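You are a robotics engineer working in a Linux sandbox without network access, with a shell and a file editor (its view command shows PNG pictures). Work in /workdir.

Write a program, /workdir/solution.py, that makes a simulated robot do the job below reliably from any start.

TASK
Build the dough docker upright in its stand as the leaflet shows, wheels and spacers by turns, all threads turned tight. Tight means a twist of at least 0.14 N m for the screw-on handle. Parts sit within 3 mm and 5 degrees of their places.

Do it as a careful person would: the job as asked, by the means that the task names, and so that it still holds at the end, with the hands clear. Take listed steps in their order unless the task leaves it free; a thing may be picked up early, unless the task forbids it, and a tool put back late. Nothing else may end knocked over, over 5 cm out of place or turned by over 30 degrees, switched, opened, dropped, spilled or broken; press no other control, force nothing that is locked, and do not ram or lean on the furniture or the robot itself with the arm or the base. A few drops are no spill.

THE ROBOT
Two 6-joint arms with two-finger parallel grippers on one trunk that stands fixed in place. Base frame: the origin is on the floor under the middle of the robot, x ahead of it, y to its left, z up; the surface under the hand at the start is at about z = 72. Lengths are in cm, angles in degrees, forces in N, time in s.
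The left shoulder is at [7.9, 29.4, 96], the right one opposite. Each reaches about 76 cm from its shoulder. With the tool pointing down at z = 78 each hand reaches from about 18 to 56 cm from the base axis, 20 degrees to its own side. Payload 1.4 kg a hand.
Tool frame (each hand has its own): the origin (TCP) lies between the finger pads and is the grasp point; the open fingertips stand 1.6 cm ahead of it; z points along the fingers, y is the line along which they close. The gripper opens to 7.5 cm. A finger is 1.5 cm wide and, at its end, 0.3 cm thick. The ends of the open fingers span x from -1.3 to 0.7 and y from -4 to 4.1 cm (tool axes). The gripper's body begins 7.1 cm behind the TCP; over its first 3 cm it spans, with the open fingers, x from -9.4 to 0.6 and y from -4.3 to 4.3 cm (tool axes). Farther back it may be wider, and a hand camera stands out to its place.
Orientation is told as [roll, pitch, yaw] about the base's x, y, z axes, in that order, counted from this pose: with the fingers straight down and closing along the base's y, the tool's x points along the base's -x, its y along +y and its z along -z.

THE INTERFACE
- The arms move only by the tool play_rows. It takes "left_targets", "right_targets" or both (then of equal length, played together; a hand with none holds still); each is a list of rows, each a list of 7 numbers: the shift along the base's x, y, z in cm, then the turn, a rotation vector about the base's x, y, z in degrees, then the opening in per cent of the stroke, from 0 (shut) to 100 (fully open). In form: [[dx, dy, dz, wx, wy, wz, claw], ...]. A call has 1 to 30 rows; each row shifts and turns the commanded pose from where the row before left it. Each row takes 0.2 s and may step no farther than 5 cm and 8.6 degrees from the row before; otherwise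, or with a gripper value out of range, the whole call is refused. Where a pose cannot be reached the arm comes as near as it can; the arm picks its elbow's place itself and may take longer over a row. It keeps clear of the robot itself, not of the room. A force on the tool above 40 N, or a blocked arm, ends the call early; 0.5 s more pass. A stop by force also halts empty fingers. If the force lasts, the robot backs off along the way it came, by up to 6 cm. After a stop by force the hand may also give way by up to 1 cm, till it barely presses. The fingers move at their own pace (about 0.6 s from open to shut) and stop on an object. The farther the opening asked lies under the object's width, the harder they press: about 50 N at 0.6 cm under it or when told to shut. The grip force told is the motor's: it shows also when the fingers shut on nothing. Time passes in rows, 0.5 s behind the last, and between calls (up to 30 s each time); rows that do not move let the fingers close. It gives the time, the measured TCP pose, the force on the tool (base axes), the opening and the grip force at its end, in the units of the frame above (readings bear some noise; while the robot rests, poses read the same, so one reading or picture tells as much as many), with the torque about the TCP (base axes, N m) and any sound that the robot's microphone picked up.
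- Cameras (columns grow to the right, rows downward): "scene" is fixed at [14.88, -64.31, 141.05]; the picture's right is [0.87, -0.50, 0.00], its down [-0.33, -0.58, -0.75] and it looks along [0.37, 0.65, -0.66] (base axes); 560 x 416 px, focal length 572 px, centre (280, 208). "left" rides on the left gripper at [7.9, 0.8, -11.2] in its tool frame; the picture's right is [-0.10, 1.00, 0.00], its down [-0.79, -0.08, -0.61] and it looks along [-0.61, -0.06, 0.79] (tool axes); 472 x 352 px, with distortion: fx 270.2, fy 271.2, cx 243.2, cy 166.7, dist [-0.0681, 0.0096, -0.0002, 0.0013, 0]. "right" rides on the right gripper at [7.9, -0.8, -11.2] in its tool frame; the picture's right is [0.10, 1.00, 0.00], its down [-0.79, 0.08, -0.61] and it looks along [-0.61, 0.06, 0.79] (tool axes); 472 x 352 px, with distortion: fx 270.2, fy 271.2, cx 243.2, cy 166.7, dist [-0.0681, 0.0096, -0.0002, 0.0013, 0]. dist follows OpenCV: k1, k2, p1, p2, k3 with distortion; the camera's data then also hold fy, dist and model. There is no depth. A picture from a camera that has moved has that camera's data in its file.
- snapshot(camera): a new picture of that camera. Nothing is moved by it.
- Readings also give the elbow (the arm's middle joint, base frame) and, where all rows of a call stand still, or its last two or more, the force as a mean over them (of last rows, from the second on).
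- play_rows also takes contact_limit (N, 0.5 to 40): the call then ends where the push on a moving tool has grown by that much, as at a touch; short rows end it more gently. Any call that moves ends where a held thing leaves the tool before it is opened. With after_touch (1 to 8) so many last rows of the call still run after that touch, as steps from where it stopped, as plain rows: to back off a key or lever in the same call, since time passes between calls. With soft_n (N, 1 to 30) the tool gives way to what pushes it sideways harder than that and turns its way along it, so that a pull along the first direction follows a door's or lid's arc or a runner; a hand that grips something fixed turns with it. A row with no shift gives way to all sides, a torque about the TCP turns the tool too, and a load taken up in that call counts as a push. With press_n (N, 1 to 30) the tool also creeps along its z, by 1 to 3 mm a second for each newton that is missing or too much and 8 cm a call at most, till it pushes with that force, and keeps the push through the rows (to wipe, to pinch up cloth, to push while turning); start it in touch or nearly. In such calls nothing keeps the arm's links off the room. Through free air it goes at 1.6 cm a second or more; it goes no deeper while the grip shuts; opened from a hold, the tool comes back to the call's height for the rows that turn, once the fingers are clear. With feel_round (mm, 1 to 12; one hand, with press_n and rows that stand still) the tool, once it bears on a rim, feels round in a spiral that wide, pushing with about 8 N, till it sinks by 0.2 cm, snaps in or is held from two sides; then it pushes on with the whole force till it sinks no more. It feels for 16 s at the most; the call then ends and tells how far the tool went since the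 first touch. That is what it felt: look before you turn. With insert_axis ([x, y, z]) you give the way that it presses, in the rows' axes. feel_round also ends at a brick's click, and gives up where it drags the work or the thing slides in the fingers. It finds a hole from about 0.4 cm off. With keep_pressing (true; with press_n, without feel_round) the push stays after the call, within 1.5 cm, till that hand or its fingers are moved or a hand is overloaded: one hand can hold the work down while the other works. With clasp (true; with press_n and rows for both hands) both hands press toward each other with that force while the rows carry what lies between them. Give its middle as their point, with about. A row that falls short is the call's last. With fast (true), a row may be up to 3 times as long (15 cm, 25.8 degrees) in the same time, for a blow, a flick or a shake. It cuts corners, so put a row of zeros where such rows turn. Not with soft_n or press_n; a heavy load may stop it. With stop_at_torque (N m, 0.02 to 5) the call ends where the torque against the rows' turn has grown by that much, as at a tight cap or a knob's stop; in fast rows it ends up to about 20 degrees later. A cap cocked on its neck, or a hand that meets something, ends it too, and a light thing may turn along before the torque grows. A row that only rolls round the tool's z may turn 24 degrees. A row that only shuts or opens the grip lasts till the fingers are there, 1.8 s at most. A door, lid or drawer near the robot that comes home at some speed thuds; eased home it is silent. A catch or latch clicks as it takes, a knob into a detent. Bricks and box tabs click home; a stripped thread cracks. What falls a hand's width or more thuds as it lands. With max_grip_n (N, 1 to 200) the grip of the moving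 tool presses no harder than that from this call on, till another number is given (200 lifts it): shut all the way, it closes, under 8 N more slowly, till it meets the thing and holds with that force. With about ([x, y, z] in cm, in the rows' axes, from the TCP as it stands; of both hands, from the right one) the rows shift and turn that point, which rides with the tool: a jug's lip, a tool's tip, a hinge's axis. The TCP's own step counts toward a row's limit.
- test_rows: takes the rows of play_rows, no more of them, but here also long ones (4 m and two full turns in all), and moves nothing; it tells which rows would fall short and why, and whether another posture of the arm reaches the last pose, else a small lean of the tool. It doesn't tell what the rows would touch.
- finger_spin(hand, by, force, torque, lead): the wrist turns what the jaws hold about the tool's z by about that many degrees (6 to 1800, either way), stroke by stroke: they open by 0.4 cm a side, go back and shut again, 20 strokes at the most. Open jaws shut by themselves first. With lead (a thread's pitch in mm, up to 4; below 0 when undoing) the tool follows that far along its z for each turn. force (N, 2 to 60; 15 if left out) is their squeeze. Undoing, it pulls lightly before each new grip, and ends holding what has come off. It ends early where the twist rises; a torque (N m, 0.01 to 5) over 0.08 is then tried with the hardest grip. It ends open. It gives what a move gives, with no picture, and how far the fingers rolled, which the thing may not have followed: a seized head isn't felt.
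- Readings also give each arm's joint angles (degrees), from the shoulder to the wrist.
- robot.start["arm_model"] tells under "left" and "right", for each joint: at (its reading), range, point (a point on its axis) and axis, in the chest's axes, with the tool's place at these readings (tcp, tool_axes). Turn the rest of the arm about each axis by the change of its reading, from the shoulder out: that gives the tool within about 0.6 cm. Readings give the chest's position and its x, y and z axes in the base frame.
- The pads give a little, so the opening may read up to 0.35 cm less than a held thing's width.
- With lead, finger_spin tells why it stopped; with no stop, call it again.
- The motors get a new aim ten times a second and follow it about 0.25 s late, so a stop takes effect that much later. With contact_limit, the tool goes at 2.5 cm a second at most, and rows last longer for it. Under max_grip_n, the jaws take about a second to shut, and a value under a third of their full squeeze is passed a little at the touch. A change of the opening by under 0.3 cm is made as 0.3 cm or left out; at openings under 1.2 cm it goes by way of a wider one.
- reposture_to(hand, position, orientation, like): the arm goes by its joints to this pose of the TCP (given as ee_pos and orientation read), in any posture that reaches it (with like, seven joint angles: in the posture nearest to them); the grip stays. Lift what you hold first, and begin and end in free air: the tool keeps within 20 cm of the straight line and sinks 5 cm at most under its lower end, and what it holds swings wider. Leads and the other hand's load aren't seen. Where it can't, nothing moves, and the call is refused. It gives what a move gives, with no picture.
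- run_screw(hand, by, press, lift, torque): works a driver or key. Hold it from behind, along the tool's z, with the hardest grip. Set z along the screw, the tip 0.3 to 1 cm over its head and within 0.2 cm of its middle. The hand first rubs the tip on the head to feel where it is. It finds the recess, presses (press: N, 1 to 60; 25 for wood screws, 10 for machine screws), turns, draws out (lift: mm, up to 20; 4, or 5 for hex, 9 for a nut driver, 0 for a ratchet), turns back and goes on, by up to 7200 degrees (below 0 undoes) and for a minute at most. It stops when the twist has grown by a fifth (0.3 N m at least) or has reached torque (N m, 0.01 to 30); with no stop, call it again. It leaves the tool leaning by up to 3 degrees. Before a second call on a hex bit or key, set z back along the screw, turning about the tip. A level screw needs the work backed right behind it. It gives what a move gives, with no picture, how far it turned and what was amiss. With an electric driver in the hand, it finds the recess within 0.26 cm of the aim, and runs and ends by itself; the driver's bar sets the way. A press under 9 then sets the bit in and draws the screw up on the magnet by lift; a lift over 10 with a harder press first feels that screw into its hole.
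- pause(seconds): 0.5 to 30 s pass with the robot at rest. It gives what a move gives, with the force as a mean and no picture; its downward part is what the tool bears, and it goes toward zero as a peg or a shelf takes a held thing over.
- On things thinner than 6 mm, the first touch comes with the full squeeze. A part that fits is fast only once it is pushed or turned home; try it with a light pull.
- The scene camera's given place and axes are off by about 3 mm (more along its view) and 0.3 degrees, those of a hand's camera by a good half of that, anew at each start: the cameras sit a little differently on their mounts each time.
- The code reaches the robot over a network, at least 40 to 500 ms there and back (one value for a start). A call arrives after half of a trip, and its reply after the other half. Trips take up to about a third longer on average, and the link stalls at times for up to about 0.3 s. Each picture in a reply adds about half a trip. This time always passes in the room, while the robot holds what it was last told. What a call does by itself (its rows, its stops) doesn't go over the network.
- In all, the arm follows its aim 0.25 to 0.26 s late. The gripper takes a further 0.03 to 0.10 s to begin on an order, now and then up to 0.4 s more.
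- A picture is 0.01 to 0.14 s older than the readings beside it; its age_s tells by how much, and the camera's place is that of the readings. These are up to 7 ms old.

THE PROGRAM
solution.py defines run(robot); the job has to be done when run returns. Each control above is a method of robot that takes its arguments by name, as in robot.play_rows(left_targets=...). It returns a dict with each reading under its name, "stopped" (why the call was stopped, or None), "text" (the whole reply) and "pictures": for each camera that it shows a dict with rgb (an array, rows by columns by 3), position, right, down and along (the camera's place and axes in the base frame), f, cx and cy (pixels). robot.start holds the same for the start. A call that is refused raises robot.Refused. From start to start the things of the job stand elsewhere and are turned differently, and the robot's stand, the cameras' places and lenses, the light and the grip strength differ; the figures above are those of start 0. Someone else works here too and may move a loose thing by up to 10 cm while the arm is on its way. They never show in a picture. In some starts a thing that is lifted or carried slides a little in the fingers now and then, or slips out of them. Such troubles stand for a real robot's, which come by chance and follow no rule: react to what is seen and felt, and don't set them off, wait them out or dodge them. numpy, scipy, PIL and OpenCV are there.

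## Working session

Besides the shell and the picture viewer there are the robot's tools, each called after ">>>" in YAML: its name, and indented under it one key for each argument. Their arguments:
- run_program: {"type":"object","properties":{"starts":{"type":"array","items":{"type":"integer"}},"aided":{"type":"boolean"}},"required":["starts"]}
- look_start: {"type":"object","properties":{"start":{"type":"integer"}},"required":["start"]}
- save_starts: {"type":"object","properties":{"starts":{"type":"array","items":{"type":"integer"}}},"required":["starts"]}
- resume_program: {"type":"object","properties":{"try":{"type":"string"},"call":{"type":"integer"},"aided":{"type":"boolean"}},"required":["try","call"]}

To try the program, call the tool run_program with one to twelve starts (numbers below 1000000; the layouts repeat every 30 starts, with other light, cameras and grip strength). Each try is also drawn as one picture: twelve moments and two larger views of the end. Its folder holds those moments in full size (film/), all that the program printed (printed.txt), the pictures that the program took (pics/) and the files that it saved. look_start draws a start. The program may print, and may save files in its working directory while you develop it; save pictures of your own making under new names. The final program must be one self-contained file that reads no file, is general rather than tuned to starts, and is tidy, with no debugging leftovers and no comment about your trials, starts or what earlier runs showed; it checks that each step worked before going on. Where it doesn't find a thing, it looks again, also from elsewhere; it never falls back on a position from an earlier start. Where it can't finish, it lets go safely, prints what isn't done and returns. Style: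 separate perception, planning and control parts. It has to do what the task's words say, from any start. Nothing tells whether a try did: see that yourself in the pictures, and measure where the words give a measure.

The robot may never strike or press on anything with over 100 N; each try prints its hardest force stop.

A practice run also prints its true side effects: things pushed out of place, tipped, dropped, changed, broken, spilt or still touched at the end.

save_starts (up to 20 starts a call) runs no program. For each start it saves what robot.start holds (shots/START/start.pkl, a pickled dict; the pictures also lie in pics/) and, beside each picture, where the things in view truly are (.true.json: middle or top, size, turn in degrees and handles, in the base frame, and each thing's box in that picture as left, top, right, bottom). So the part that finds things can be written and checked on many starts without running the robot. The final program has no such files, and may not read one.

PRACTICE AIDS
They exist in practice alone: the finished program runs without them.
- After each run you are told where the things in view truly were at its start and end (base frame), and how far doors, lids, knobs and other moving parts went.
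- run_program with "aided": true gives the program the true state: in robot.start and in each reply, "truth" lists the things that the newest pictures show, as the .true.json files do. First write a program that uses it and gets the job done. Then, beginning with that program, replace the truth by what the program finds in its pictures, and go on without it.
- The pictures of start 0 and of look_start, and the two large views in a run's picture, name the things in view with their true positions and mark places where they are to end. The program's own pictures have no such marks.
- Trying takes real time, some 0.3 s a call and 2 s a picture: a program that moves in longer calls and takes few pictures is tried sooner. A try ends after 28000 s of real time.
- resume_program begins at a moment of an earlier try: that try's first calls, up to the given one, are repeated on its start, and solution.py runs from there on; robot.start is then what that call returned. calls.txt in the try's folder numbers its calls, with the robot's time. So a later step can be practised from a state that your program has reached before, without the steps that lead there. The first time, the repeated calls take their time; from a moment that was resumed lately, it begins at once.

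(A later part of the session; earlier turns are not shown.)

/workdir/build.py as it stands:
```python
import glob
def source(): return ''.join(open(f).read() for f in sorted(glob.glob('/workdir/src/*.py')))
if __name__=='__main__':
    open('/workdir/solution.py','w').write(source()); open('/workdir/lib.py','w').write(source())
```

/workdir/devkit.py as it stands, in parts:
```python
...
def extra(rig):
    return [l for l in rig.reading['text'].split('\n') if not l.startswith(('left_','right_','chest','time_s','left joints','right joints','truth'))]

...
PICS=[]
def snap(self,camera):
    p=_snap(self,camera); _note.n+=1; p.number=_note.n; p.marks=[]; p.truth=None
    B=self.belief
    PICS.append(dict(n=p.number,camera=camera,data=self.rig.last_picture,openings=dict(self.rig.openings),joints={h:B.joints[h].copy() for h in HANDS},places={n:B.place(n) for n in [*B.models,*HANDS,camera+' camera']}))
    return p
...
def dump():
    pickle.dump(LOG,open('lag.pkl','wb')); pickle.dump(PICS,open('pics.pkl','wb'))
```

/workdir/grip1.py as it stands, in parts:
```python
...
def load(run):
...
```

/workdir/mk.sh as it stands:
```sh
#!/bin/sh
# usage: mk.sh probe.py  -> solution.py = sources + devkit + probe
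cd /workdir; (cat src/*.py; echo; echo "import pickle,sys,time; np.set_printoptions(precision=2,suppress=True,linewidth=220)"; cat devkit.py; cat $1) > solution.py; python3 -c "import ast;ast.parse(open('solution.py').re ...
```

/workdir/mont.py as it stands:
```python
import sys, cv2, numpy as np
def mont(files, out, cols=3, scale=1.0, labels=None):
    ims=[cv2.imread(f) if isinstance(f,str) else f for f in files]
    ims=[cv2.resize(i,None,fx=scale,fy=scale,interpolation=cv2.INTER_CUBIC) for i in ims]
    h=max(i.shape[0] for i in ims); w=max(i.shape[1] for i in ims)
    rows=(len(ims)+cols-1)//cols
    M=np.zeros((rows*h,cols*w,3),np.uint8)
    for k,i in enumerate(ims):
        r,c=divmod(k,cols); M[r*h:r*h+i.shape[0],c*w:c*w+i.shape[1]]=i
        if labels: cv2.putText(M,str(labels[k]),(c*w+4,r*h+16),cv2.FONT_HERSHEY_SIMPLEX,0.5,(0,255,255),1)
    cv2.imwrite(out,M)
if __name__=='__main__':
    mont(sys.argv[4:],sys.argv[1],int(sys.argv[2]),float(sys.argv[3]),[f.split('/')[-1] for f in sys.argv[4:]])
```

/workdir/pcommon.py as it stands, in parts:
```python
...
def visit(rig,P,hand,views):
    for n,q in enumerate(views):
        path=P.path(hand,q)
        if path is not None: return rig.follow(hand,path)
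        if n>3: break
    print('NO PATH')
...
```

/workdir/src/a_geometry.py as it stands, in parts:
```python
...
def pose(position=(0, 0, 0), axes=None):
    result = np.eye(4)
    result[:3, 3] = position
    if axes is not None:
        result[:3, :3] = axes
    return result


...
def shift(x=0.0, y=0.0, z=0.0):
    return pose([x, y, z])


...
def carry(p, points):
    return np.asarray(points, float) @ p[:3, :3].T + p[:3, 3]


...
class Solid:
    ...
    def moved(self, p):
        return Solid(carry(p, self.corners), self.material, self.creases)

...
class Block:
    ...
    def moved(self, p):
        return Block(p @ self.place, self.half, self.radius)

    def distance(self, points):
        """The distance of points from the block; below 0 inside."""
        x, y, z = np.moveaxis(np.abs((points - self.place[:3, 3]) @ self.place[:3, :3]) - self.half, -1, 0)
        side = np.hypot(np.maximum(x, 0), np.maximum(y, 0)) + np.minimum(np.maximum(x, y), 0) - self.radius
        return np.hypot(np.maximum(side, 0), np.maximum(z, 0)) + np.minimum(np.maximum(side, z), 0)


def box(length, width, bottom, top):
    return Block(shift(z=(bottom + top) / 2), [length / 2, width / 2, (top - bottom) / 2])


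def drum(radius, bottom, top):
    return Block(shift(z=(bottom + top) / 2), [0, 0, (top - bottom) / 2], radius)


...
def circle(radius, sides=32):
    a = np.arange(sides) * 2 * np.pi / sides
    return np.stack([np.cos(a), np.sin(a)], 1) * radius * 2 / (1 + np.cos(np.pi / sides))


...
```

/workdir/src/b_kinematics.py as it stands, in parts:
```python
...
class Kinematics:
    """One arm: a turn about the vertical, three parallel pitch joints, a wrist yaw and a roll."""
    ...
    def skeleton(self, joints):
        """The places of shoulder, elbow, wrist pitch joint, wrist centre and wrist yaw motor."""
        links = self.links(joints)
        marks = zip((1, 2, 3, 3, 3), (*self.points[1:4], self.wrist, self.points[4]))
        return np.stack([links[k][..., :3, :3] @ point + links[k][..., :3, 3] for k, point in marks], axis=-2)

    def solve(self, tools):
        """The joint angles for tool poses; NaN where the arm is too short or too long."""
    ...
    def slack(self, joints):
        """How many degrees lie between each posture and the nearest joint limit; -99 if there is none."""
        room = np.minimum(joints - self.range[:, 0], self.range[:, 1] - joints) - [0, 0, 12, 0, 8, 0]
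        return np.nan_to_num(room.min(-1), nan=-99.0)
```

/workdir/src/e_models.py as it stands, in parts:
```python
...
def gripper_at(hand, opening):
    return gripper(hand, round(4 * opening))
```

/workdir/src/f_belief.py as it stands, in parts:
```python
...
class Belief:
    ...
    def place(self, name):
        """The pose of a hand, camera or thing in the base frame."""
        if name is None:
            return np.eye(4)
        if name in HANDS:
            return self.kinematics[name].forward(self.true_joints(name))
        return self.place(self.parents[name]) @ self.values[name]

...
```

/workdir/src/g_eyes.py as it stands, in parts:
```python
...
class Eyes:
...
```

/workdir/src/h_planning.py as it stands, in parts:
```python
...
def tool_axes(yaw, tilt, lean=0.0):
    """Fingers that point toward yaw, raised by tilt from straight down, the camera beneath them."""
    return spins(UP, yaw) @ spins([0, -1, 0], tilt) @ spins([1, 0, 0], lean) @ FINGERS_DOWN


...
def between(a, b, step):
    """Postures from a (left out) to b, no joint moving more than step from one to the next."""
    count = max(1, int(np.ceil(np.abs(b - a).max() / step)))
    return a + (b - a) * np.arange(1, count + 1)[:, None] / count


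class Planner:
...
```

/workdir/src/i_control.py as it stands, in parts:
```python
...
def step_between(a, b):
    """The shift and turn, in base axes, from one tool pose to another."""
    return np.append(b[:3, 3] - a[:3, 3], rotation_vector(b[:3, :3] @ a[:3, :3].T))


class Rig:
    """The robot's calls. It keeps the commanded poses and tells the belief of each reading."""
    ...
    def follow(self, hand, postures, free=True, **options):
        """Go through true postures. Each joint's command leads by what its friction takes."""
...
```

```bash
cd /workdir && awk '/===== spacer/,0' runs/012_start0/printed.txt | grep -v -E "TRUE (spiked|red spacer \[(51|27|26|46))" | cut -c1-170 | head -78 | grep -v "^  go.* t 1[23].*F.*w 7.49"
```

```text
===== spacer 1
  go left t 111.4 p [33.99 13.38 99.57] miss [-0.14  0.03  0.29] dq [ 0.28 -0.33 -0.45  0.79  0.45  0.25] F [ 3.5 -0.1  2.4] w 7.45 
  go right t 114.0 p [27.36 -9.29 80.55] miss [0.81 0.84 0.65] dq [-1.13  0.3  -1.95  0.47 -2.63 -1.71] F [ 1.2  0.2 -1.5] w 4.08 
   see  31 right  spacer 1  ok sup 0.89 len  246 share 1.00 surp   8.3 [ 0.36  0.46 -0.01  0.19 -0.78  0.38]
  go right t 115.3 p [27.46 -9.46 80.53] miss [1.13 0.52 4.64] dq [ -1.83 -10.6   -4.4   13.82  -2.4   -2.28] F [ 2.   1.2 -0.7] w 4.08 
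   see  32 right  spacer 1  ok sup 0.89 len  246 share 1.00 surp   1.8 [ 0.16  0.04 -0.03 -0.1  -0.42  0.5 ]
  go right t 116.6 p [27.46 -9.52 80.49] miss [1.41 0.84 5.58] dq [ -0.01 -13.99   0.34   6.45   1.13  -0.04] F [ 1.9  0.2 -0.8] w 4.08 
  go right t 117.5 p [27.45 -9.51 80.49] miss [1.41 0.87 5.6 ] dq [  0.02 -13.94   0.02   6.99   1.12   0.01] F [ 2.3  1.2 -0.8] w 4.08 
  go right t 118.3 p [27.44 -9.51 80.49] miss [1.41 0.88 5.6 ] dq [ -0.02 -13.94   0.01   6.98   1.04  -0.01] F [ 1.7  0.  -0.7] w 4.08 
  go right t 119.2 p [27.43 -9.5  80.49] miss [1.4  0.89 5.6 ] dq [  0.02 -13.95   0.02   6.99   1.04   0.01] F [ 2.8 -0.1 -0.6] w 4.08 
  go right t 120.1 p [27.43 -9.5  80.5 ] miss [1.39 0.9  5.61] dq [  0.   -13.95   0.     7.02   0.99   0.  ] F [ 2.5  1.6 -0.3] w 4.08 
  go right t 121.0 p [27.41 -9.49 80.49] miss [1.38 0.9  5.6 ] dq [  0.02 -13.94   0.03   6.98   0.97   0.01] F [ 1.7  0.2 -1.1] w 4.08 
  go right t 121.8 p [27.41 -9.49 80.49] miss [1.37 0.9  5.6 ] dq [  0.   -13.94   0.     7.03   0.92   0.  ] F [ 1.3 -0.4 -0.9] w 4.08 
  go right t 122.8 p [27.4  -9.5  80.49] miss [1.36 0.9  5.6 ] dq [ -0.   -13.97   0.03   7.03   0.91  -0.  ] F [ 1.3  0.5 -0.2] w 4.08 
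   see  33 right  spacer 1  ok sup 0.90 len  245 share 1.00 surp   0.7 [ 0.08  0.05  0.02  0.12 -0.26  0.24]
corner [1.08 0.52 5.41]
{'left': 7.45, 'right': 0.0} []
  go right t 125.9 p [27.66 -9.4  85.74] miss [0.21 0.13 0.26] dq [-0.16 -0.43  0.07 -0.53 -0.13 -0.05] F [ 0.9 -0.5 -1.9] w 0.0 
   see  34 right  spacer 1  NO sup 0.21 len  255 share 1.00 surp   5.1 [-0.52  0.08 -0.1  -2.21  1.14 -1.16]
in hand [4.3  0.34 5.55] [-0.52  0.01 -0.85] 31.63746848142654
NO PATH
  go left t 128.3 p [40.62 10.68 97.05] miss [-0.05 -0.04 -0.17] dq [ 0.36 -0.    0.27 -0.25  0.77  0.37] F [-2.3 -0.1 -0.2] w 7.45 
   see  35 left   spindle   ok sup 0.72 len  308 share 0.37 surp   1.3 [-0.17  0.23 -0.09  0.27  0.09  0.13]
   see  35 left   spacer 1  NO sup 0.00 len    0 share 0.00 surp   0.0 [0. 0. 0. 0. 0. 0.]
   see  36 right  spacer 1  NO sup 0.24 len  250 share 1.00 surp   9.7 [-0.58  0.28 -0.14  4.32  3.08  2.57]
   see  36 right  spindle   NO sup 0.00 len    0 share 0.00 surp   0.0 [0. 0. 0. 0. 0. 0.]
rel [ -5.62 -22.29 -16.87] [-0.58 -2.21] [0.4  0.45 0.23 3.04 3.06 6.47]
  go right t 133.7 p [40.05  1.07 99.06] miss [-3.28 -5.68 -3.05] dq [-1.17 -0.98  5.55 11.75  2.79 -1.96] F [-12.1 -18.2  -9.2] w 0.0 
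  go right t 135.2 p [ 40.8    0.62 101.73] miss [-2.67 -6.   -3.31] dq [-0.7   2.02 -0.92 16.1   7.09 -0.59] F [0.8 0.3 0.6] w 0.0 stopped in row 2 (right hand): the arm
  go right t 136.5 p [ 42.93   4.97 102.11] miss [-0.82 -1.67 -2.2 ] dq [-0.71  0.64  1.9   3.61  0.35  0.23] F [-1.7 -5.6 -3.5] w 0.0 
  go right t 137.4 p [ 43.32   5.54 102.44] miss [-0.83 -1.21 -0.58] dq [-0.31 -0.01 -0.03  3.71  0.31 -0.12] F [ 2.4 -4.7 -0.6] w 0.0 
  go right t 138.3 p [ 43.56   6.11 102.1 ] miss [-0.68 -0.61 -0.75] dq [-0.12  0.01  0.8   1.88 -0.3   0.02] F [ -7.7 -11.6  -4.4] w 0.0 
  go right t 139.1 p [ 43.61   6.15 102.34] miss [-0.64 -0.54 -0.49] dq [ 0.01  0.11  0.08  2.15  0.01 -0.1 ] F [ -7.4 -11.9  -8.1] w 0.0 
  go right t 140.0 p [ 43.69   6.2  102.49] miss [-0.57 -0.5  -0.33] dq [-0.02  0.19 -0.35  2.22 -0.01 -0.06] F [ -6.5 -11.1  -6.9] w 0.0 
  go right t 140.9 p [ 43.76   6.23 102.63] miss [-0.51 -0.47 -0.19] dq [-0.05  0.22 -0.63  2.21 -0.06 -0.02] F [ -8.2 -11.4  -8.8] w 0.0 
  go right t 141.8 p [ 44.05   6.63 102.49] miss [-0.24 -0.08 -0.31] dq [ 0.02  0.13  0.24  0.47 -0.3  -0.14] F [-1.6 -7.8  0. ] w 0.0 
   see  37 left   spindle   NO sup 0.00 len    0 share 0.00 surp   0.0 [0. 0. 0. 0. 0. 0.]
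   see  37 left   spacer 1  ok sup 0.47 len   73 share 0.49 surp  15.3 [ -0.18   0.26  -0.02  -0.78 -11.54  -0.45]
   see  38 right  spacer 1  NO sup 0.26 len  255 share 1.00 surp  17.1 [-0.47 -0.79  0.03 -2.34  0.36  0.54]
   see  38 right  spindle   ok sup 0.85 len   31 share 0.04 surp   1.6 [-0.29  0.1   0.03 -0.01 -0.04  0.19]
rel [-0.12 -0.32  0.11] [  8.26 -15.12] [0.26 0.2  0.18 1.63 1.04 6.46]
  go right t 143.6 p [ 44.21   6.48 102.51] miss [-0.27 -0.32 -0.28] dq [-0.08 -0.63  1.45  0.06 -0.05 -0.11] F [ -5.3 -10.6  -5.1] w 0.0 
  go right t 144.5 p [ 44.25   6.58 102.61] miss [-0.21 -0.18 -0.19] dq [ 0.01 -0.06  0.25  0.56  0.05 -0.02] F [ 3.4 -4.3  0.7] w 0.0 
  go right t 145.4 p [ 44.37   6.75 102.62] miss [-0.1  -0.   -0.11] dq [-0.02  0.2  -0.18  0.35 -0.27  0.02] F [ 1.4 -6.4  0.1] w 0.0 
  go right t 146.2 p [ 44.36   6.73 102.58] miss [-0.1  -0.02 -0.21] dq [ 0.02  0.19  0.    0.27 -0.1   0.01] F [ -4.6 -10.3  -5.3] w 0.0 
  go right t 147.1 p [ 44.42   6.75 102.59] miss [-0.03 -0.01 -0.2 ] dq [-0.05  0.06  0.31 -0.09 -0.22 -0.02] F [ -6.9 -12.1  -7.6] w 0.0 
  go right t 148.0 p [ 44.46   6.77 102.7 ] miss [ 0.    0.02 -0.09] dq [ 0.03  0.36 -0.5   0.35  0.04 -0.03] F [ 4.5 -3.1  0.4] w 0.0 
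   see  39 left   spindle   NO sup 0.00 len    7 share 0.01 surp   0.0 [0. 0. 0. 0. 0. 0.]
   see  39 left   spacer 1  ok sup 0.46 len   67 share 0.46 surp   3.2 [-0.2   0.23 -0.07 -0.49 -0.31 -0.29]
   see  40 right  spacer 1  NO sup 0.25 len  261 share 1.00 surp  17.2 [-0.73 -0.65 -0.02 -1.72  1.23  2.46]
   see  40 right  spindle   ok sup 0.76 len   60 share 0.06 surp   0.8 [-0.07  0.08  0.11  0.1  -0.05  0.04]
rel [-0.05 -0.03  0.15] [  7.68 -16.48] [0.25 0.19 0.18 1.4  0.88 6.43]
  go right t 150.3 p [ 44.95   7.47 101.86] miss [0.3  0.52 0.49] dq [-0.02 -0.79  1.16 -2.42 -0.83 -0.17] F [ -7.2 -11.3  -2.5] w 0.0 
   see  41 left   spindle   NO sup 0.00 len    0 share 0.00 surp   0.0 [0. 0. 0. 0. 0. 0.]
   see  41 left   spacer 1  NO sup 0.28 len   91 share 0.59 surp  19.4 [ 0.25 -0.18  0.81  0.11  0.64  0.01]
   see  42 right  spacer 1  NO sup 0.20 len  239 share 0.94 surp   3.3 [ 0.26  0.31 -0.02  0.6  -0.1   0.99]
   see  42 right  spindle   ok sup 0.69 len   78 share 0.08 surp   0.4 [-0.05 -0.04 -0.14 -0.11  0.05  0.02]
rel [-0.02  1.07 -0.32] [  8.05 -17.55] [0.25 0.2  0.18 1.4  0.88 6.43]
      TRUE docker spindle [43.4, 7.6, 84.1] yaw -30.0 tilt 0
   see  43 left   spindle   NO sup 0.00 len    0 share 0.00 surp   0.0 [0. 0. 0. 0. 0. 0.]
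   see  43 left   spacer 1  NO sup 0.30 len   91 share 0.59 surp  19.3 [ 0.2   0.02  0.72  1.54  1.01 -0.04]
rel [-0.02  1.07 -0.32] [  8.05 -17.55] [0.27 0.23 0.19 1.75 1.37 6.51]
      TRUE docker spindle [43.4, 7.6, 84.1] yaw -30.0 tilt 0
  go right t 152.6 p [ 45.01   7.71 102.26] miss [ 0.03 -0.26  1.38] dq [-0.95 -1.97  1.16 -0.75 -2.44 -0.11] F [ -8.6 -15.4  -1.3] w 0.0 
   see  44 left   spindle   NO sup 0.00 len    0 share 0.00 surp   0.0 [0. 0. 0. 0. 0. 0.]
   see  44 left   spacer 1  NO sup 0.22 len  174 share 0.66 surp   2.3 [-0.13  0.    0.28 -0.99  1.27  0.29]
rel [-0.08  0.97 -0.14] [  7.85 -16.24] [0.35 0.3  0.29 2.06 1.75 6.6 ]
      TRUE docker spindle [43.4, 7.6, 84.1] yaw -30.0 tilt 0
['stops so far: 1']
  go right t 155.7 p [ 45.98   6.72 107.91] miss [1.23 2.18 1.23] dq [ 0.25 -0.52  1.42 -7.39 -2.14  1.51] F [-0.1  0.7 -1. ] w 3.9 
   see  45 right  spindle   NO sup 0.00 len    0 share 0.00 surp   0.0 [0. 0. 0. 0. 0. 0.]
   see  45 right  spacer 1  NO sup 0.00 len    0 share 0.00 surp   0.0 [0. 0. 0. 0. 0. 0.]
      TRUE docker spindle [43.4, 7.6, 84.1] yaw -30.0 tilt 0
===== wheel 1
  go right t 160.4 p [ 42.66  -1.43 101.08] miss [1.82 2.32 1.47] dq [ 0.4   1.23 -1.1  -7.29 -2.73  1.92] F [3.9 2.3 1. ] w 7.5 
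  go left t 163.3 p [38.84 41.1  85.49] miss [5.51 2.97 5.66] dq [ 4.82 -1.96 -9.4   2.11 16.    5.52] F [ 0.  -0.4 -0.5] w 7.45 
   see  46 left   wheel 1   NO sup 0.00 len    0 share 0.00 surp   0.0 [0. 0. 0. 0. 0. 0.]
  go left t 166.1 p [38.06 41.18 80.98] miss [4.65 2.99 5.1 ] dq [ 4.47 -4.76 -7.36  4.37 16.09  5.91] F [ 1.2 -0.7  2.9] w 7.45 
```

View /workdir/runs/012_start0/film.png

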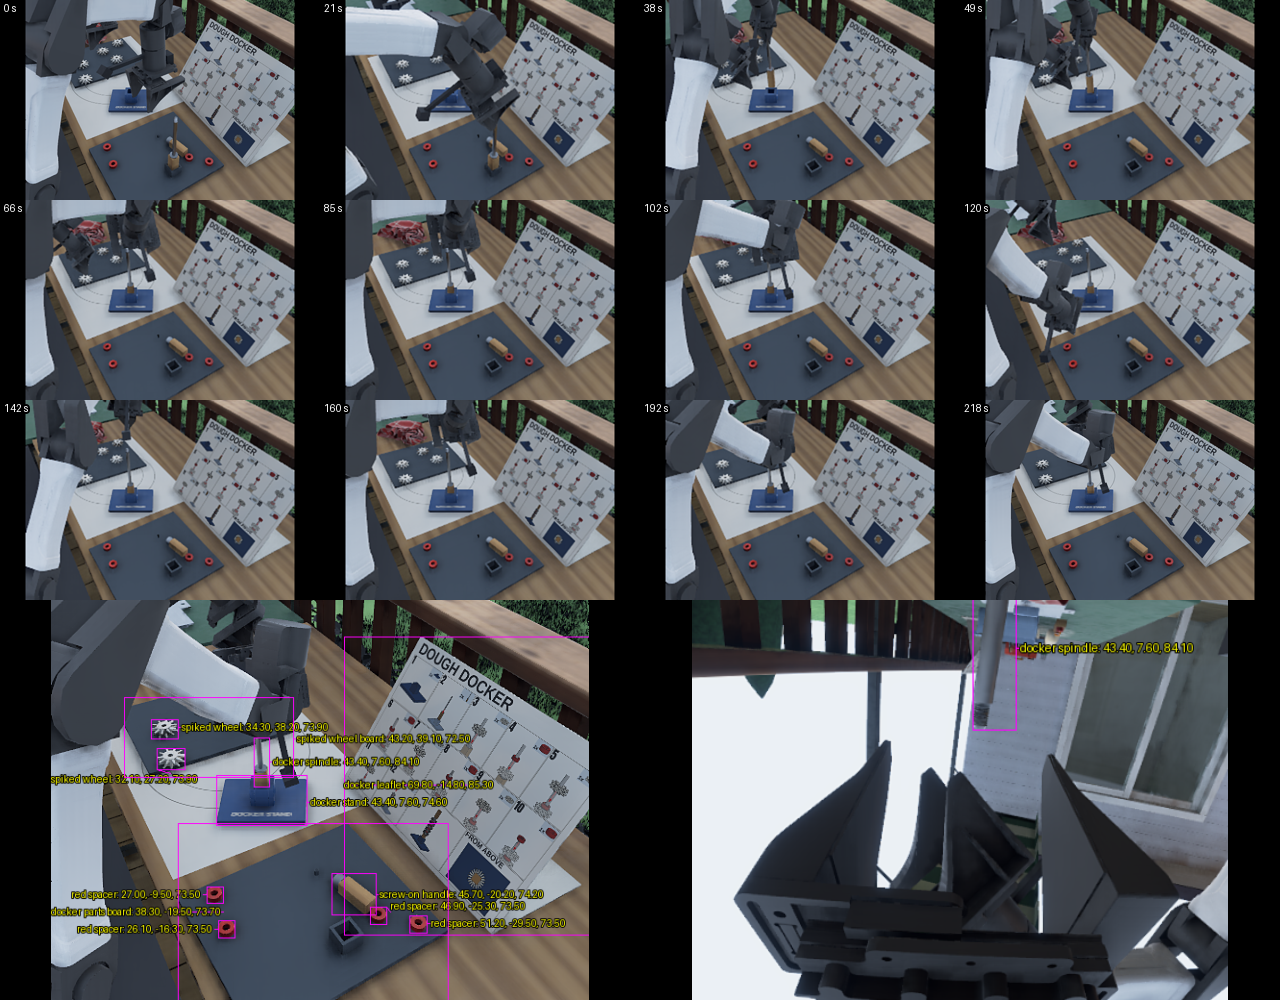

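```bash
cd /workdir && cat pcommon.py > p4.py && cat >> p4.py <<'E'
def run(robot):
    rig=Rig(robot); B=rig.belief; eyes=Eyes(rig); P=Planner(B,rig.openings)
    h='left'; K=rig.kinematics[h]; out=[]
    visit(rig,P,'right',[rig.kinematics['right'].solve(pose([32,-38,100],tool_axes(-10,20)))])
    rng=np.random.default_rng(0); n=0; shown=0
    while n<260:
        r=rng.uniform(16,42); hd=rng.uniform(-60,30); z=rng.choice([75,75,rng.uniform(75,100)])
        T=pose([6+r*np.cos(np.radians(hd)),30+r*np.sin(np.radians(hd)),z],tool_axes(hd+rng.uniform(-70,70)*rng.choice([0,1,1]),rng.uniform(5,50)))
        q=K.solve(T)
        if K.slack(q)<3: continue
        n+=1
        rep=robot.test_rows(left_targets=[[*map(float,step_between(rig.aim[h],T)),100]])
        out.append((q,T,rep['text']))
        if n<3 or ('short' in rep['text'] and shown<3): print(rep.keys(),T[:3,3],rep['text'][:700]); shown+=n>=3
    pickle.dump((out,robot.start['arm_model']),open('t.pkl','wb'))
E
./mk.sh p4.py
```

```text
(no output)
```

>>> run_program:
  starts: [0]
  aided: true

```text
start 0: the program ran to its end; ended at 48 s after 261 calls; force stops 0; side effects: none; picture: runs/013_start0/film.png
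truly, at the start (base frame, cm): docker stand middle [43.4, 7.6, 74.6], turned -30.0 degrees; docker spindle middle [40.6, -26.4, 83.9], turned -88.0 degrees; spiked wheel middle [32.1, 27.2, 73.9], turned -109.0 degrees; red spacer middle [51.2, -29.5, 73.5], turned -88.0 degrees; spiked wheel middle [34.3, 38.2, 73.9], turned -27.0 degrees; red spacer middle [27.0, -9.5, 73.5], turned 71.0 degrees; spiked wheel middle [54.8, 47.5, 73.9], turned -63.0 degrees; red spacer middle [26.1, -16.3, 73.5], turned -21.0 degrees; spiked wheel middle [45.8, 43.8, 73.9], turned -158.0 degrees; red spacer middle [46.9, -25.3, 73.5], turned -43.0 degrees; spiked wheel middle [48.8, 34.5, 73.9], turned 156.0 degrees; screw-on handle middle [45.7, -20.2, 74.2], turned 102.0 degrees; docker parts board middle [38.3, -19.5, 73.7], turned -88.0 degrees; spiked wheel board middle [43.2, 39.1, 72.5], turned -91.0 degrees; docker leaflet middle [69.8, -14.8, 85.3], turned -90.0 degrees
truly, at the end (base frame, cm): docker stand middle [43.4, 7.6, 74.6], turned -30.0 degrees; docker spindle middle [40.6, -26.4, 83.9], turned -88.0 degrees; spiked wheel middle [32.1, 27.2, 73.9], turned -109.0 degrees; red spacer middle [51.2, -29.5, 73.5], turned -88.0 degrees; spiked wheel middle [34.3, 38.2, 73.9], turned -27.0 degrees; red spacer middle [27.0, -9.5, 73.5], turned 71.0 degrees; spiked wheel middle [54.8, 47.5, 73.9], turned -63.0 degrees; red spacer middle [26.1, -16.3, 73.5], turned -21.0 degrees; spiked wheel middle [45.8, 43.8, 73.9], turned -158.0 degrees; red spacer middle [46.9, -25.3, 73.5], turned -43.0 degrees; spiked wheel middle [48.8, 34.5, 73.9], turned 156.0 degrees; screw-on handle middle [45.7, -20.2, 74.2], turned 102.0 degrees; spiked wheel board middle [43.2, 39.1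, 72.5], turned -91.0 degrees; docker parts board middle [38.3, -19.5, 73.7], turned -88.0 degrees
  go right t 2.7 p [ 31.88 -38.04  99.93] miss [-0.12 -0.04 -0.07] dq [-0.28 -0.21  0.33 -0.09 -0.23 -0.08] F [ 3.8 -0.3  1.5] w 7.5 
dict_keys(['stopped', 'text', 'every row is in reach', 'truth', 'pictures']) [32.44 10.99 75.  ] every row is in reach
dict_keys(['stopped', 'text', 'every row is in reach', 'truth', 'pictures']) [37.62 33.13 75.  ] every row is in reach
dict_keys(['stopped', 'text', 'left hand would fall short', 'truth', 'pictures']) [23.57 34.69 75.  ] left hand would fall short: row 1 (row 1: the arm would meet the robot's body; short by 2.2 cm and 1.0 degrees; no clear posture reaches the last pose from here; it does with the tool turned by [-4.0, 14.0, 0.0] degrees about the base axes)
dict_keys(['stopped', 'text', 'left hand would fall short', 'truth', 'pictures']) [23.62 39.19 75.  ] left hand would fall short: row 1 (row 1: the arm would meet the robot's body; short by 4.3 cm and 4.0 degrees; no clear posture reaches the last pose from here; it does with the tool turned by [-13.0, 27.0, 0.0] degrees about the base axes)
dict_keys(['stopped', 'text', 'left hand would fall short', 'truth', 'pictures']) [22.96 31.75 75.  ] left hand would fall short: row 1 (row 1: the arm would meet the robot's body; short by 1.9 cm and 1.0 degrees; no clear posture reaches the last pose from here; it does with the tool turned by [-2.0, 15.0, 0.0] degrees about the base axes)
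```

```bash
cd /workdir && cat > an4.py <<'E'
from dbg import *
import re, collections
out,m=pickle.load(open('runs/013_start0/t.pkl','rb'))
print(collections.Counter(re.sub(r'[-\d.]+','',t)[:70] for q,T,t in out))
K=Kinematics(m['left'],[0,0,96])
im=np.full((1000,700,3),255,np.uint8)
f=lambda p:(int(350-(p[1]-18)*14),int(500-(p[0]-0)*12))
g=gripper_at('left',7.5)
for q,T,t in out:
    bad='short' in t; c=(0,0,255) if bad else (0,160,0)
    cam=carry(T,[9.5,.8,-13]); w=K.skeleton(q)
    cv2.circle(im,f(cam),3,c,-1)
    cv2.circle(im,(int((np.linalg.norm(cam[:2]-[6,30]))*14),int(1000-(cam[2]-70)*12)),3,c,-1)
    if bad: print(T[:3,3].round(0),'cam',cam.round(0),'hinge',w[2].round(0),'wrist',w[3].round(0),q.round(0),re.search(r'short by ([\d.]+) cm and ([\d.]+)',t).groups())
cv2.circle(im,f([6,30]),5,(0,0,0),2); cv2.circle(im,f([0,0]),5,(0,0,0),2)
cv2.imwrite('v/a.png',im)
E
python3 an4.py | head -60
```

```text
Counter({'every row is in reach': 219, "left hand would fall short: row  (row : the arm would meet the robot's": 41})
[24. 35. 75.] cam [13. 33. 87.] hinge [25. 35. 99.] wrist [26. 35. 92.] [-15.  12. 154.   6.  90.  -0.] ('2.2', '1.0')
[24. 39. 75.] cam [12. 35. 85.] hinge [22. 38. 99.] wrist [23. 39. 92.] [-28.  10. 158.  -3.  89.  -3.] ('4.3', '4.0')
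[23. 32. 75.] cam [12. 31. 87.] hinge [25. 32. 99.] wrist [26. 32. 92.] [ -6.  12. 155.   8.  90.  -0.] ('1.9', '1.0')
[23. 20. 75.] cam [16. 30. 85.] hinge [21. 21. 99.] wrist [22. 20. 92.] [ 32.  10. 158.  -2.  84. -22.] ('2.9', '7.0')
[25. 15. 75.] cam [15. 24. 85.] hinge [22. 17. 99.] wrist [24. 15. 92.] [ 39.  16. 150.  -3.  90.  -0.] ('3.2', '6.0')
[18. 15. 75.] cam [12. 24. 87.] hinge [19. 13. 99.] wrist [19. 13. 92.] [ 53.  15. 150.   9.  90.  -0.] ('5.9', '12.0')
[24. 28. 75.] cam [12. 27. 86.] hinge [24. 28. 99.] wrist [25. 28. 92.] [  7.  10. 157.   2.  92.  11.] ('2.6', '1.0')
[31.  5. 75.] cam [16.  2. 79.] hinge [23.  5. 98.] wrist [24.  3. 91.] [ 56.  32. 127.   5. 126.  63.] ('3.9', '6.0')
[28. 19. 75.] cam [16. 16. 86.] hinge [27. 20. 99.] wrist [28. 20. 92.] [ 25.  18. 144.   8.  99.  43.] ('1.3', '1.0')
[21. 17. 75.] cam [ 9. 22. 85.] hinge [19. 19. 99.] wrist [21. 17. 92.] [ 40.   9. 159.  -4.  96.  21.] ('3.7', '4.0')
[26. 34. 75.] cam [15. 28. 85.] hinge [25. 34. 99.] wrist [27. 34. 92.] [-11.  12. 154.   1.  95.  20.] ('2.4', '3.0')
[30. 44. 75.] cam [15. 48. 80.] hinge [22. 43. 98.] wrist [24. 45. 91.] [-40.  19. 152. -14.  62. -47.] ('6.8', '8.0')
[28. 36. 75.] cam [16. 33. 86.] hinge [28. 35. 99.] wrist [29. 36. 92.] [-14.  17. 146.   6.  90.  -0.] ('0.9', '1.0')
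[23.  3. 75.] cam [16. 16. 81.] hinge [18. 11. 98.] wrist [20.  8. 91.] [ 57.  22. 147. -21.  90.  -0.] ('6.7', '15.0')
[20. 19. 95.] cam [12. 32. 99.] hinge [ 12.  27. 116.] wrist [ 16.  25. 110.] [ 27. -51. 146.  46.  73. -21.] ('0.8', '3.0')
[26. 35. 75.] cam [15. 29. 85.] hinge [24. 35. 99.] wrist [26. 35. 92.] [-14.  11. 156.  -1.  95.  18.] ('3.1', '4.0')
[22. 22. 75.] cam [24. 38. 78.] hinge [23. 30. 98.] wrist [23. 30. 90.] [ -1.  15. 159.   9.  48. -96.] ('0.7', '3.0')
[24.  6. 75.] cam [ 8.  3. 79.] hinge [16.  5. 98.] wrist [17.  4. 91.] [ 68.  27. 136.   9. 130.  78.] ('8.0', '13.0')
[16. 15. 75.] cam [10. 25. 86.] hinge [15. 15. 99.] wrist [16. 14. 92.] [ 58.   9. 158.   1.  90.  -0.] ('8.2', '18.0')
[30. 27. 78.] cam [16. 24. 85.] hinge [ 24.  27. 101.] wrist [27. 26. 94.] [ 11.   6. 155.  -4. 100.  23.] ('1.2', '2.0')
[22.  4. 81.] cam [28. 14. 92.] hinge [ 22.   4. 106.] wrist [22.  3. 98.] [ 59.  19. 123.  32.  80. -57.] ('0.9', '5.0')
[17. 11. 75.] cam [19. 22. 87.] hinge [17.  9. 99.] wrist [17.  8. 92.] [ 63.  19. 144.  11.  86. -32.] ('8.2', '28.0')
[17. 18. 75.] cam [10. 27. 87.] hinge [18. 17. 99.] wrist [19. 16. 92.] [ 48.  10. 158.   5.  90.  -0.] ('6.0', '11.0')
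[21. 13. 75.] cam [ 7. 13. 82.] hinge [17. 14. 99.] wrist [18. 13. 92.] [ 55.  13. 155.  -2. 113.  57.] ('5.5', '6.0')
[21. 24. 86.] cam [ 9. 24. 97.] hinge [ 20.  24. 110.] wrist [ 22.  24. 103.] [ 22. -21. 149.  41.  95.  24.] ('1.4', '1.0')
[21. 17. 75.] cam [10. 12. 86.] hinge [22. 18. 99.] wrist [22. 17. 92.] [ 38.  13. 153.  10.  98.  64.] ('2.4', '3.0')
[22.  7. 75.] cam [14. 16. 86.] hinge [22.  7. 99.] wrist [23.  6. 92.] [ 54.  25. 133.  13.  92.  13.] ('2.6', '4.0')
[28.  1. 75.] cam [12.  1. 80.] hinge [21.  2. 98.] wrist [22.  0. 91.] [ 62.  32. 124.   7. 120.  59.] ('7.3', '9.0')
[23. 22. 75.] cam [15. 32. 85.] hinge [21. 23. 99.] wrist [23. 22. 92.] [ 26.   9. 160.  -3.  84. -23.] ('3.1', '7.0')
[27. 14. 75.] cam [16. 21. 84.] hinge [24. 16. 99.] wrist [26. 15. 92.] [ 37.  18. 146.  -4.  94.  10.] ('2.8', '4.0')
[25.  8. 75.] cam [10. 10. 82.] hinge [20. 10. 99.] wrist [21.  8. 92.] [ 55.  21. 142.   0. 110.  49.] ('5.4', '5.0')
[16. 14. 88.] cam [10. 26. 98.] hinge [ 14.  17. 112.] wrist [ 16.  15. 105.] [ 57. -23. 145.  40.  90.  -0.] ('2.3', '7.0')
[25. 10. 75.] cam [17. 18. 86.] hinge [25. 10. 99.] wrist [26.  9. 92.] [ 47.  25. 133.  12.  91.   4.] ('0.9', '2.0')
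[22. 36. 89.] cam [ 9. 32. 99.] hinge [ 19.  35. 114.] wrist [ 21.  36. 107.] [-22. -30. 146.  45.  90.  -0.] ('3.8', '5.0')
[24. 28. 75.] cam [12. 30. 86.] hinge [23. 28. 99.] wrist [25. 28. 92.] [  5.   9. 158.   1.  90.  -0.] ('2.8', '1.0')
[26.  8. 75.] cam [12. 13. 80.] hinge [19. 12. 98.] wrist [21. 10. 91.] [ 55.  21. 149. -18. 112.  35.] ('6.6', '10.0')
[25. 18. 75.] cam [11. 11. 80.] hinge [19. 16. 99.] wrist [20. 15. 91.] [ 48.  15. 155.   1. 123.  73.] ('5.9', '11.0')
[23. 27. 75.] cam [13. 32. 87.] hinge [ 24.  27. 100.] wrist [25. 26. 93.] [ 11.   9. 156.   6.  88. -11.] ('1.7', '2.0')
[24. 33. 75.] cam [12. 32. 86.] hinge [24. 33. 99.] wrist [25. 34. 92.] [-11.  11. 156.   3.  90.  -0.] ('2.7', '1.0')
[24. 13. 75.] cam [16. 22. 86.] hinge [23. 13. 99.] wrist [25. 12. 92.] [ 43.  20. 143.   5.  90.  -0.] ('2.0', '4.0')
[29. 22. 75.] cam [16. 27. 83.] hinge [24. 24. 99.] wrist [27. 23. 92.] [ 19.  13. 155. -10.  90.  -0.] ('2.8', '4.0')
```

View /workdir/v/a.png

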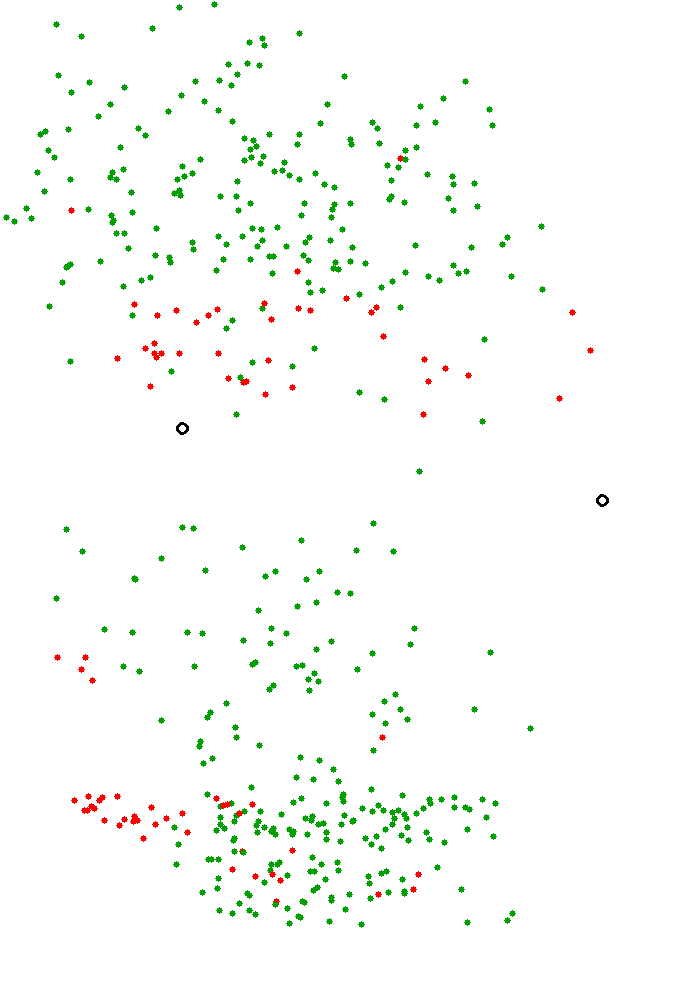

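```bash
cd /workdir && cat > an4.py <<'E'
from dbg import *
out,m=pickle.load(open('runs/013_start0/t.pkl','rb'))
g=gripper_at('left',7.5); sk=np.vstack([g.finger_skin,g.body_skin])
Pts=np.array([carry(T,sk) for q,T,t in out]); bad=np.array(['short' in t for q,T,t in out])
res=[]
for X in np.arange(12,19,.5):
  for Z in np.arange(80,93,1):
    for Y in (36,40,44,48,52):
      d=box(2*X,2*Y,60,Z).distance(Pts).min(1)
      for R in (3,4,5,6):
        e=drum(R,60,101).moved(shift(6,30)).distance(Pts).min(1)
        for mg in (1,2,3):
          p=np.minimum(d,e)<mg; res.append((3*(bad&~p).sum()+(~bad&p).sum(),(bad&~p).sum(),(~bad&p).sum(),X,Z,Y,R,mg))
res.sort(); 
for r in res[:8]: print(np.array(r))
_,_,_,X,Z,Y,R,mg=res[0]
d=np.minimum(box(2*X,2*Y,60,Z).distance(Pts).min(1),drum(R,60,101).moved(shift(6,30)).distance(Pts).min(1))
for i in np.flatnonzero((d<mg)!=bad): print(bad[i],d[i].round(1),out[i][1][:3,3],carry(out[i][1],[9.5,.8,-13]),out[i][0].round(),out[i][2][60:110])
E
python3 an4.py
```

```text
[ 3.  0.  3. 14. 85. 48.  3.  2.]
[ 3.  0.  3. 14. 85. 52.  3.  2.]
[ 3.  0.  3. 15. 86. 48.  4.  1.]
[ 3.  0.  3. 15. 86. 52.  4.  1.]
[ 4.  0.  4. 14. 85. 48.  4.  2.]
[ 4.  0.  4. 14. 85. 48.  5.  2.]
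[ 4.  0.  4. 14. 85. 52.  4.  2.]
[ 4.  0.  4. 14. 85. 52.  5.  2.]
False 0.6 [17.5  16.06 96.38] [  7.1   26.13 103.49] [ 53. -38. 135.  56.  96.  11.] 
False 1.5 [32.17 42.8  75.  ] [17.44 48.53 78.15] [-40.  22. 151. -19.  55. -50.] 
False 0.9 [28.11 39.08 75.  ] [16.7  45.58 84.36] [-24.  16. 148.   4.  76. -49.] 
```

```bash
cd /workdir && cat > p5.py <<'E'
def run(robot):
    Rig.follow=_follow
    rig=Rig(robot); B=rig.belief; eyes=Eyes(rig); P=Planner(B,rig.openings); T=[]
    for h,s in(('right',-1),('left',1)):
        K=rig.kinematics[h]; t=B.place(h); q=B.joints[h]
        up=q.copy(); up[1]-=max(0,101-t[2,3])*1.8
        rig.follow(h,np.vstack([between(q,up,4),between(up,K.solve(pose([26,s*29,100.5],tool_axes(0,-2))),4)]))
    for h,s in(('right',-1),('left',1)):
        K=rig.kinematics[h]
        eyes.snap(h); T.append(rig.last_truth)
        for p,yaw,tilt in(([26,s*14,100.5],-s*30,0),([28,s*34,100.5],s*12,6)):
            rig.follow(h,between(B.joints[h],K.solve(pose(p,tool_axes(yaw,tilt))),4)); print(extra(rig)); eyes.snap(h); T.append(rig.last_truth)
    eyes.snap('scene'); T.append(rig.last_truth)
    pickle.dump((PICS,T,robot.start),open('survey.pkl','wb'))
E
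./mk.sh p5.py
```

```text
(no output)
```

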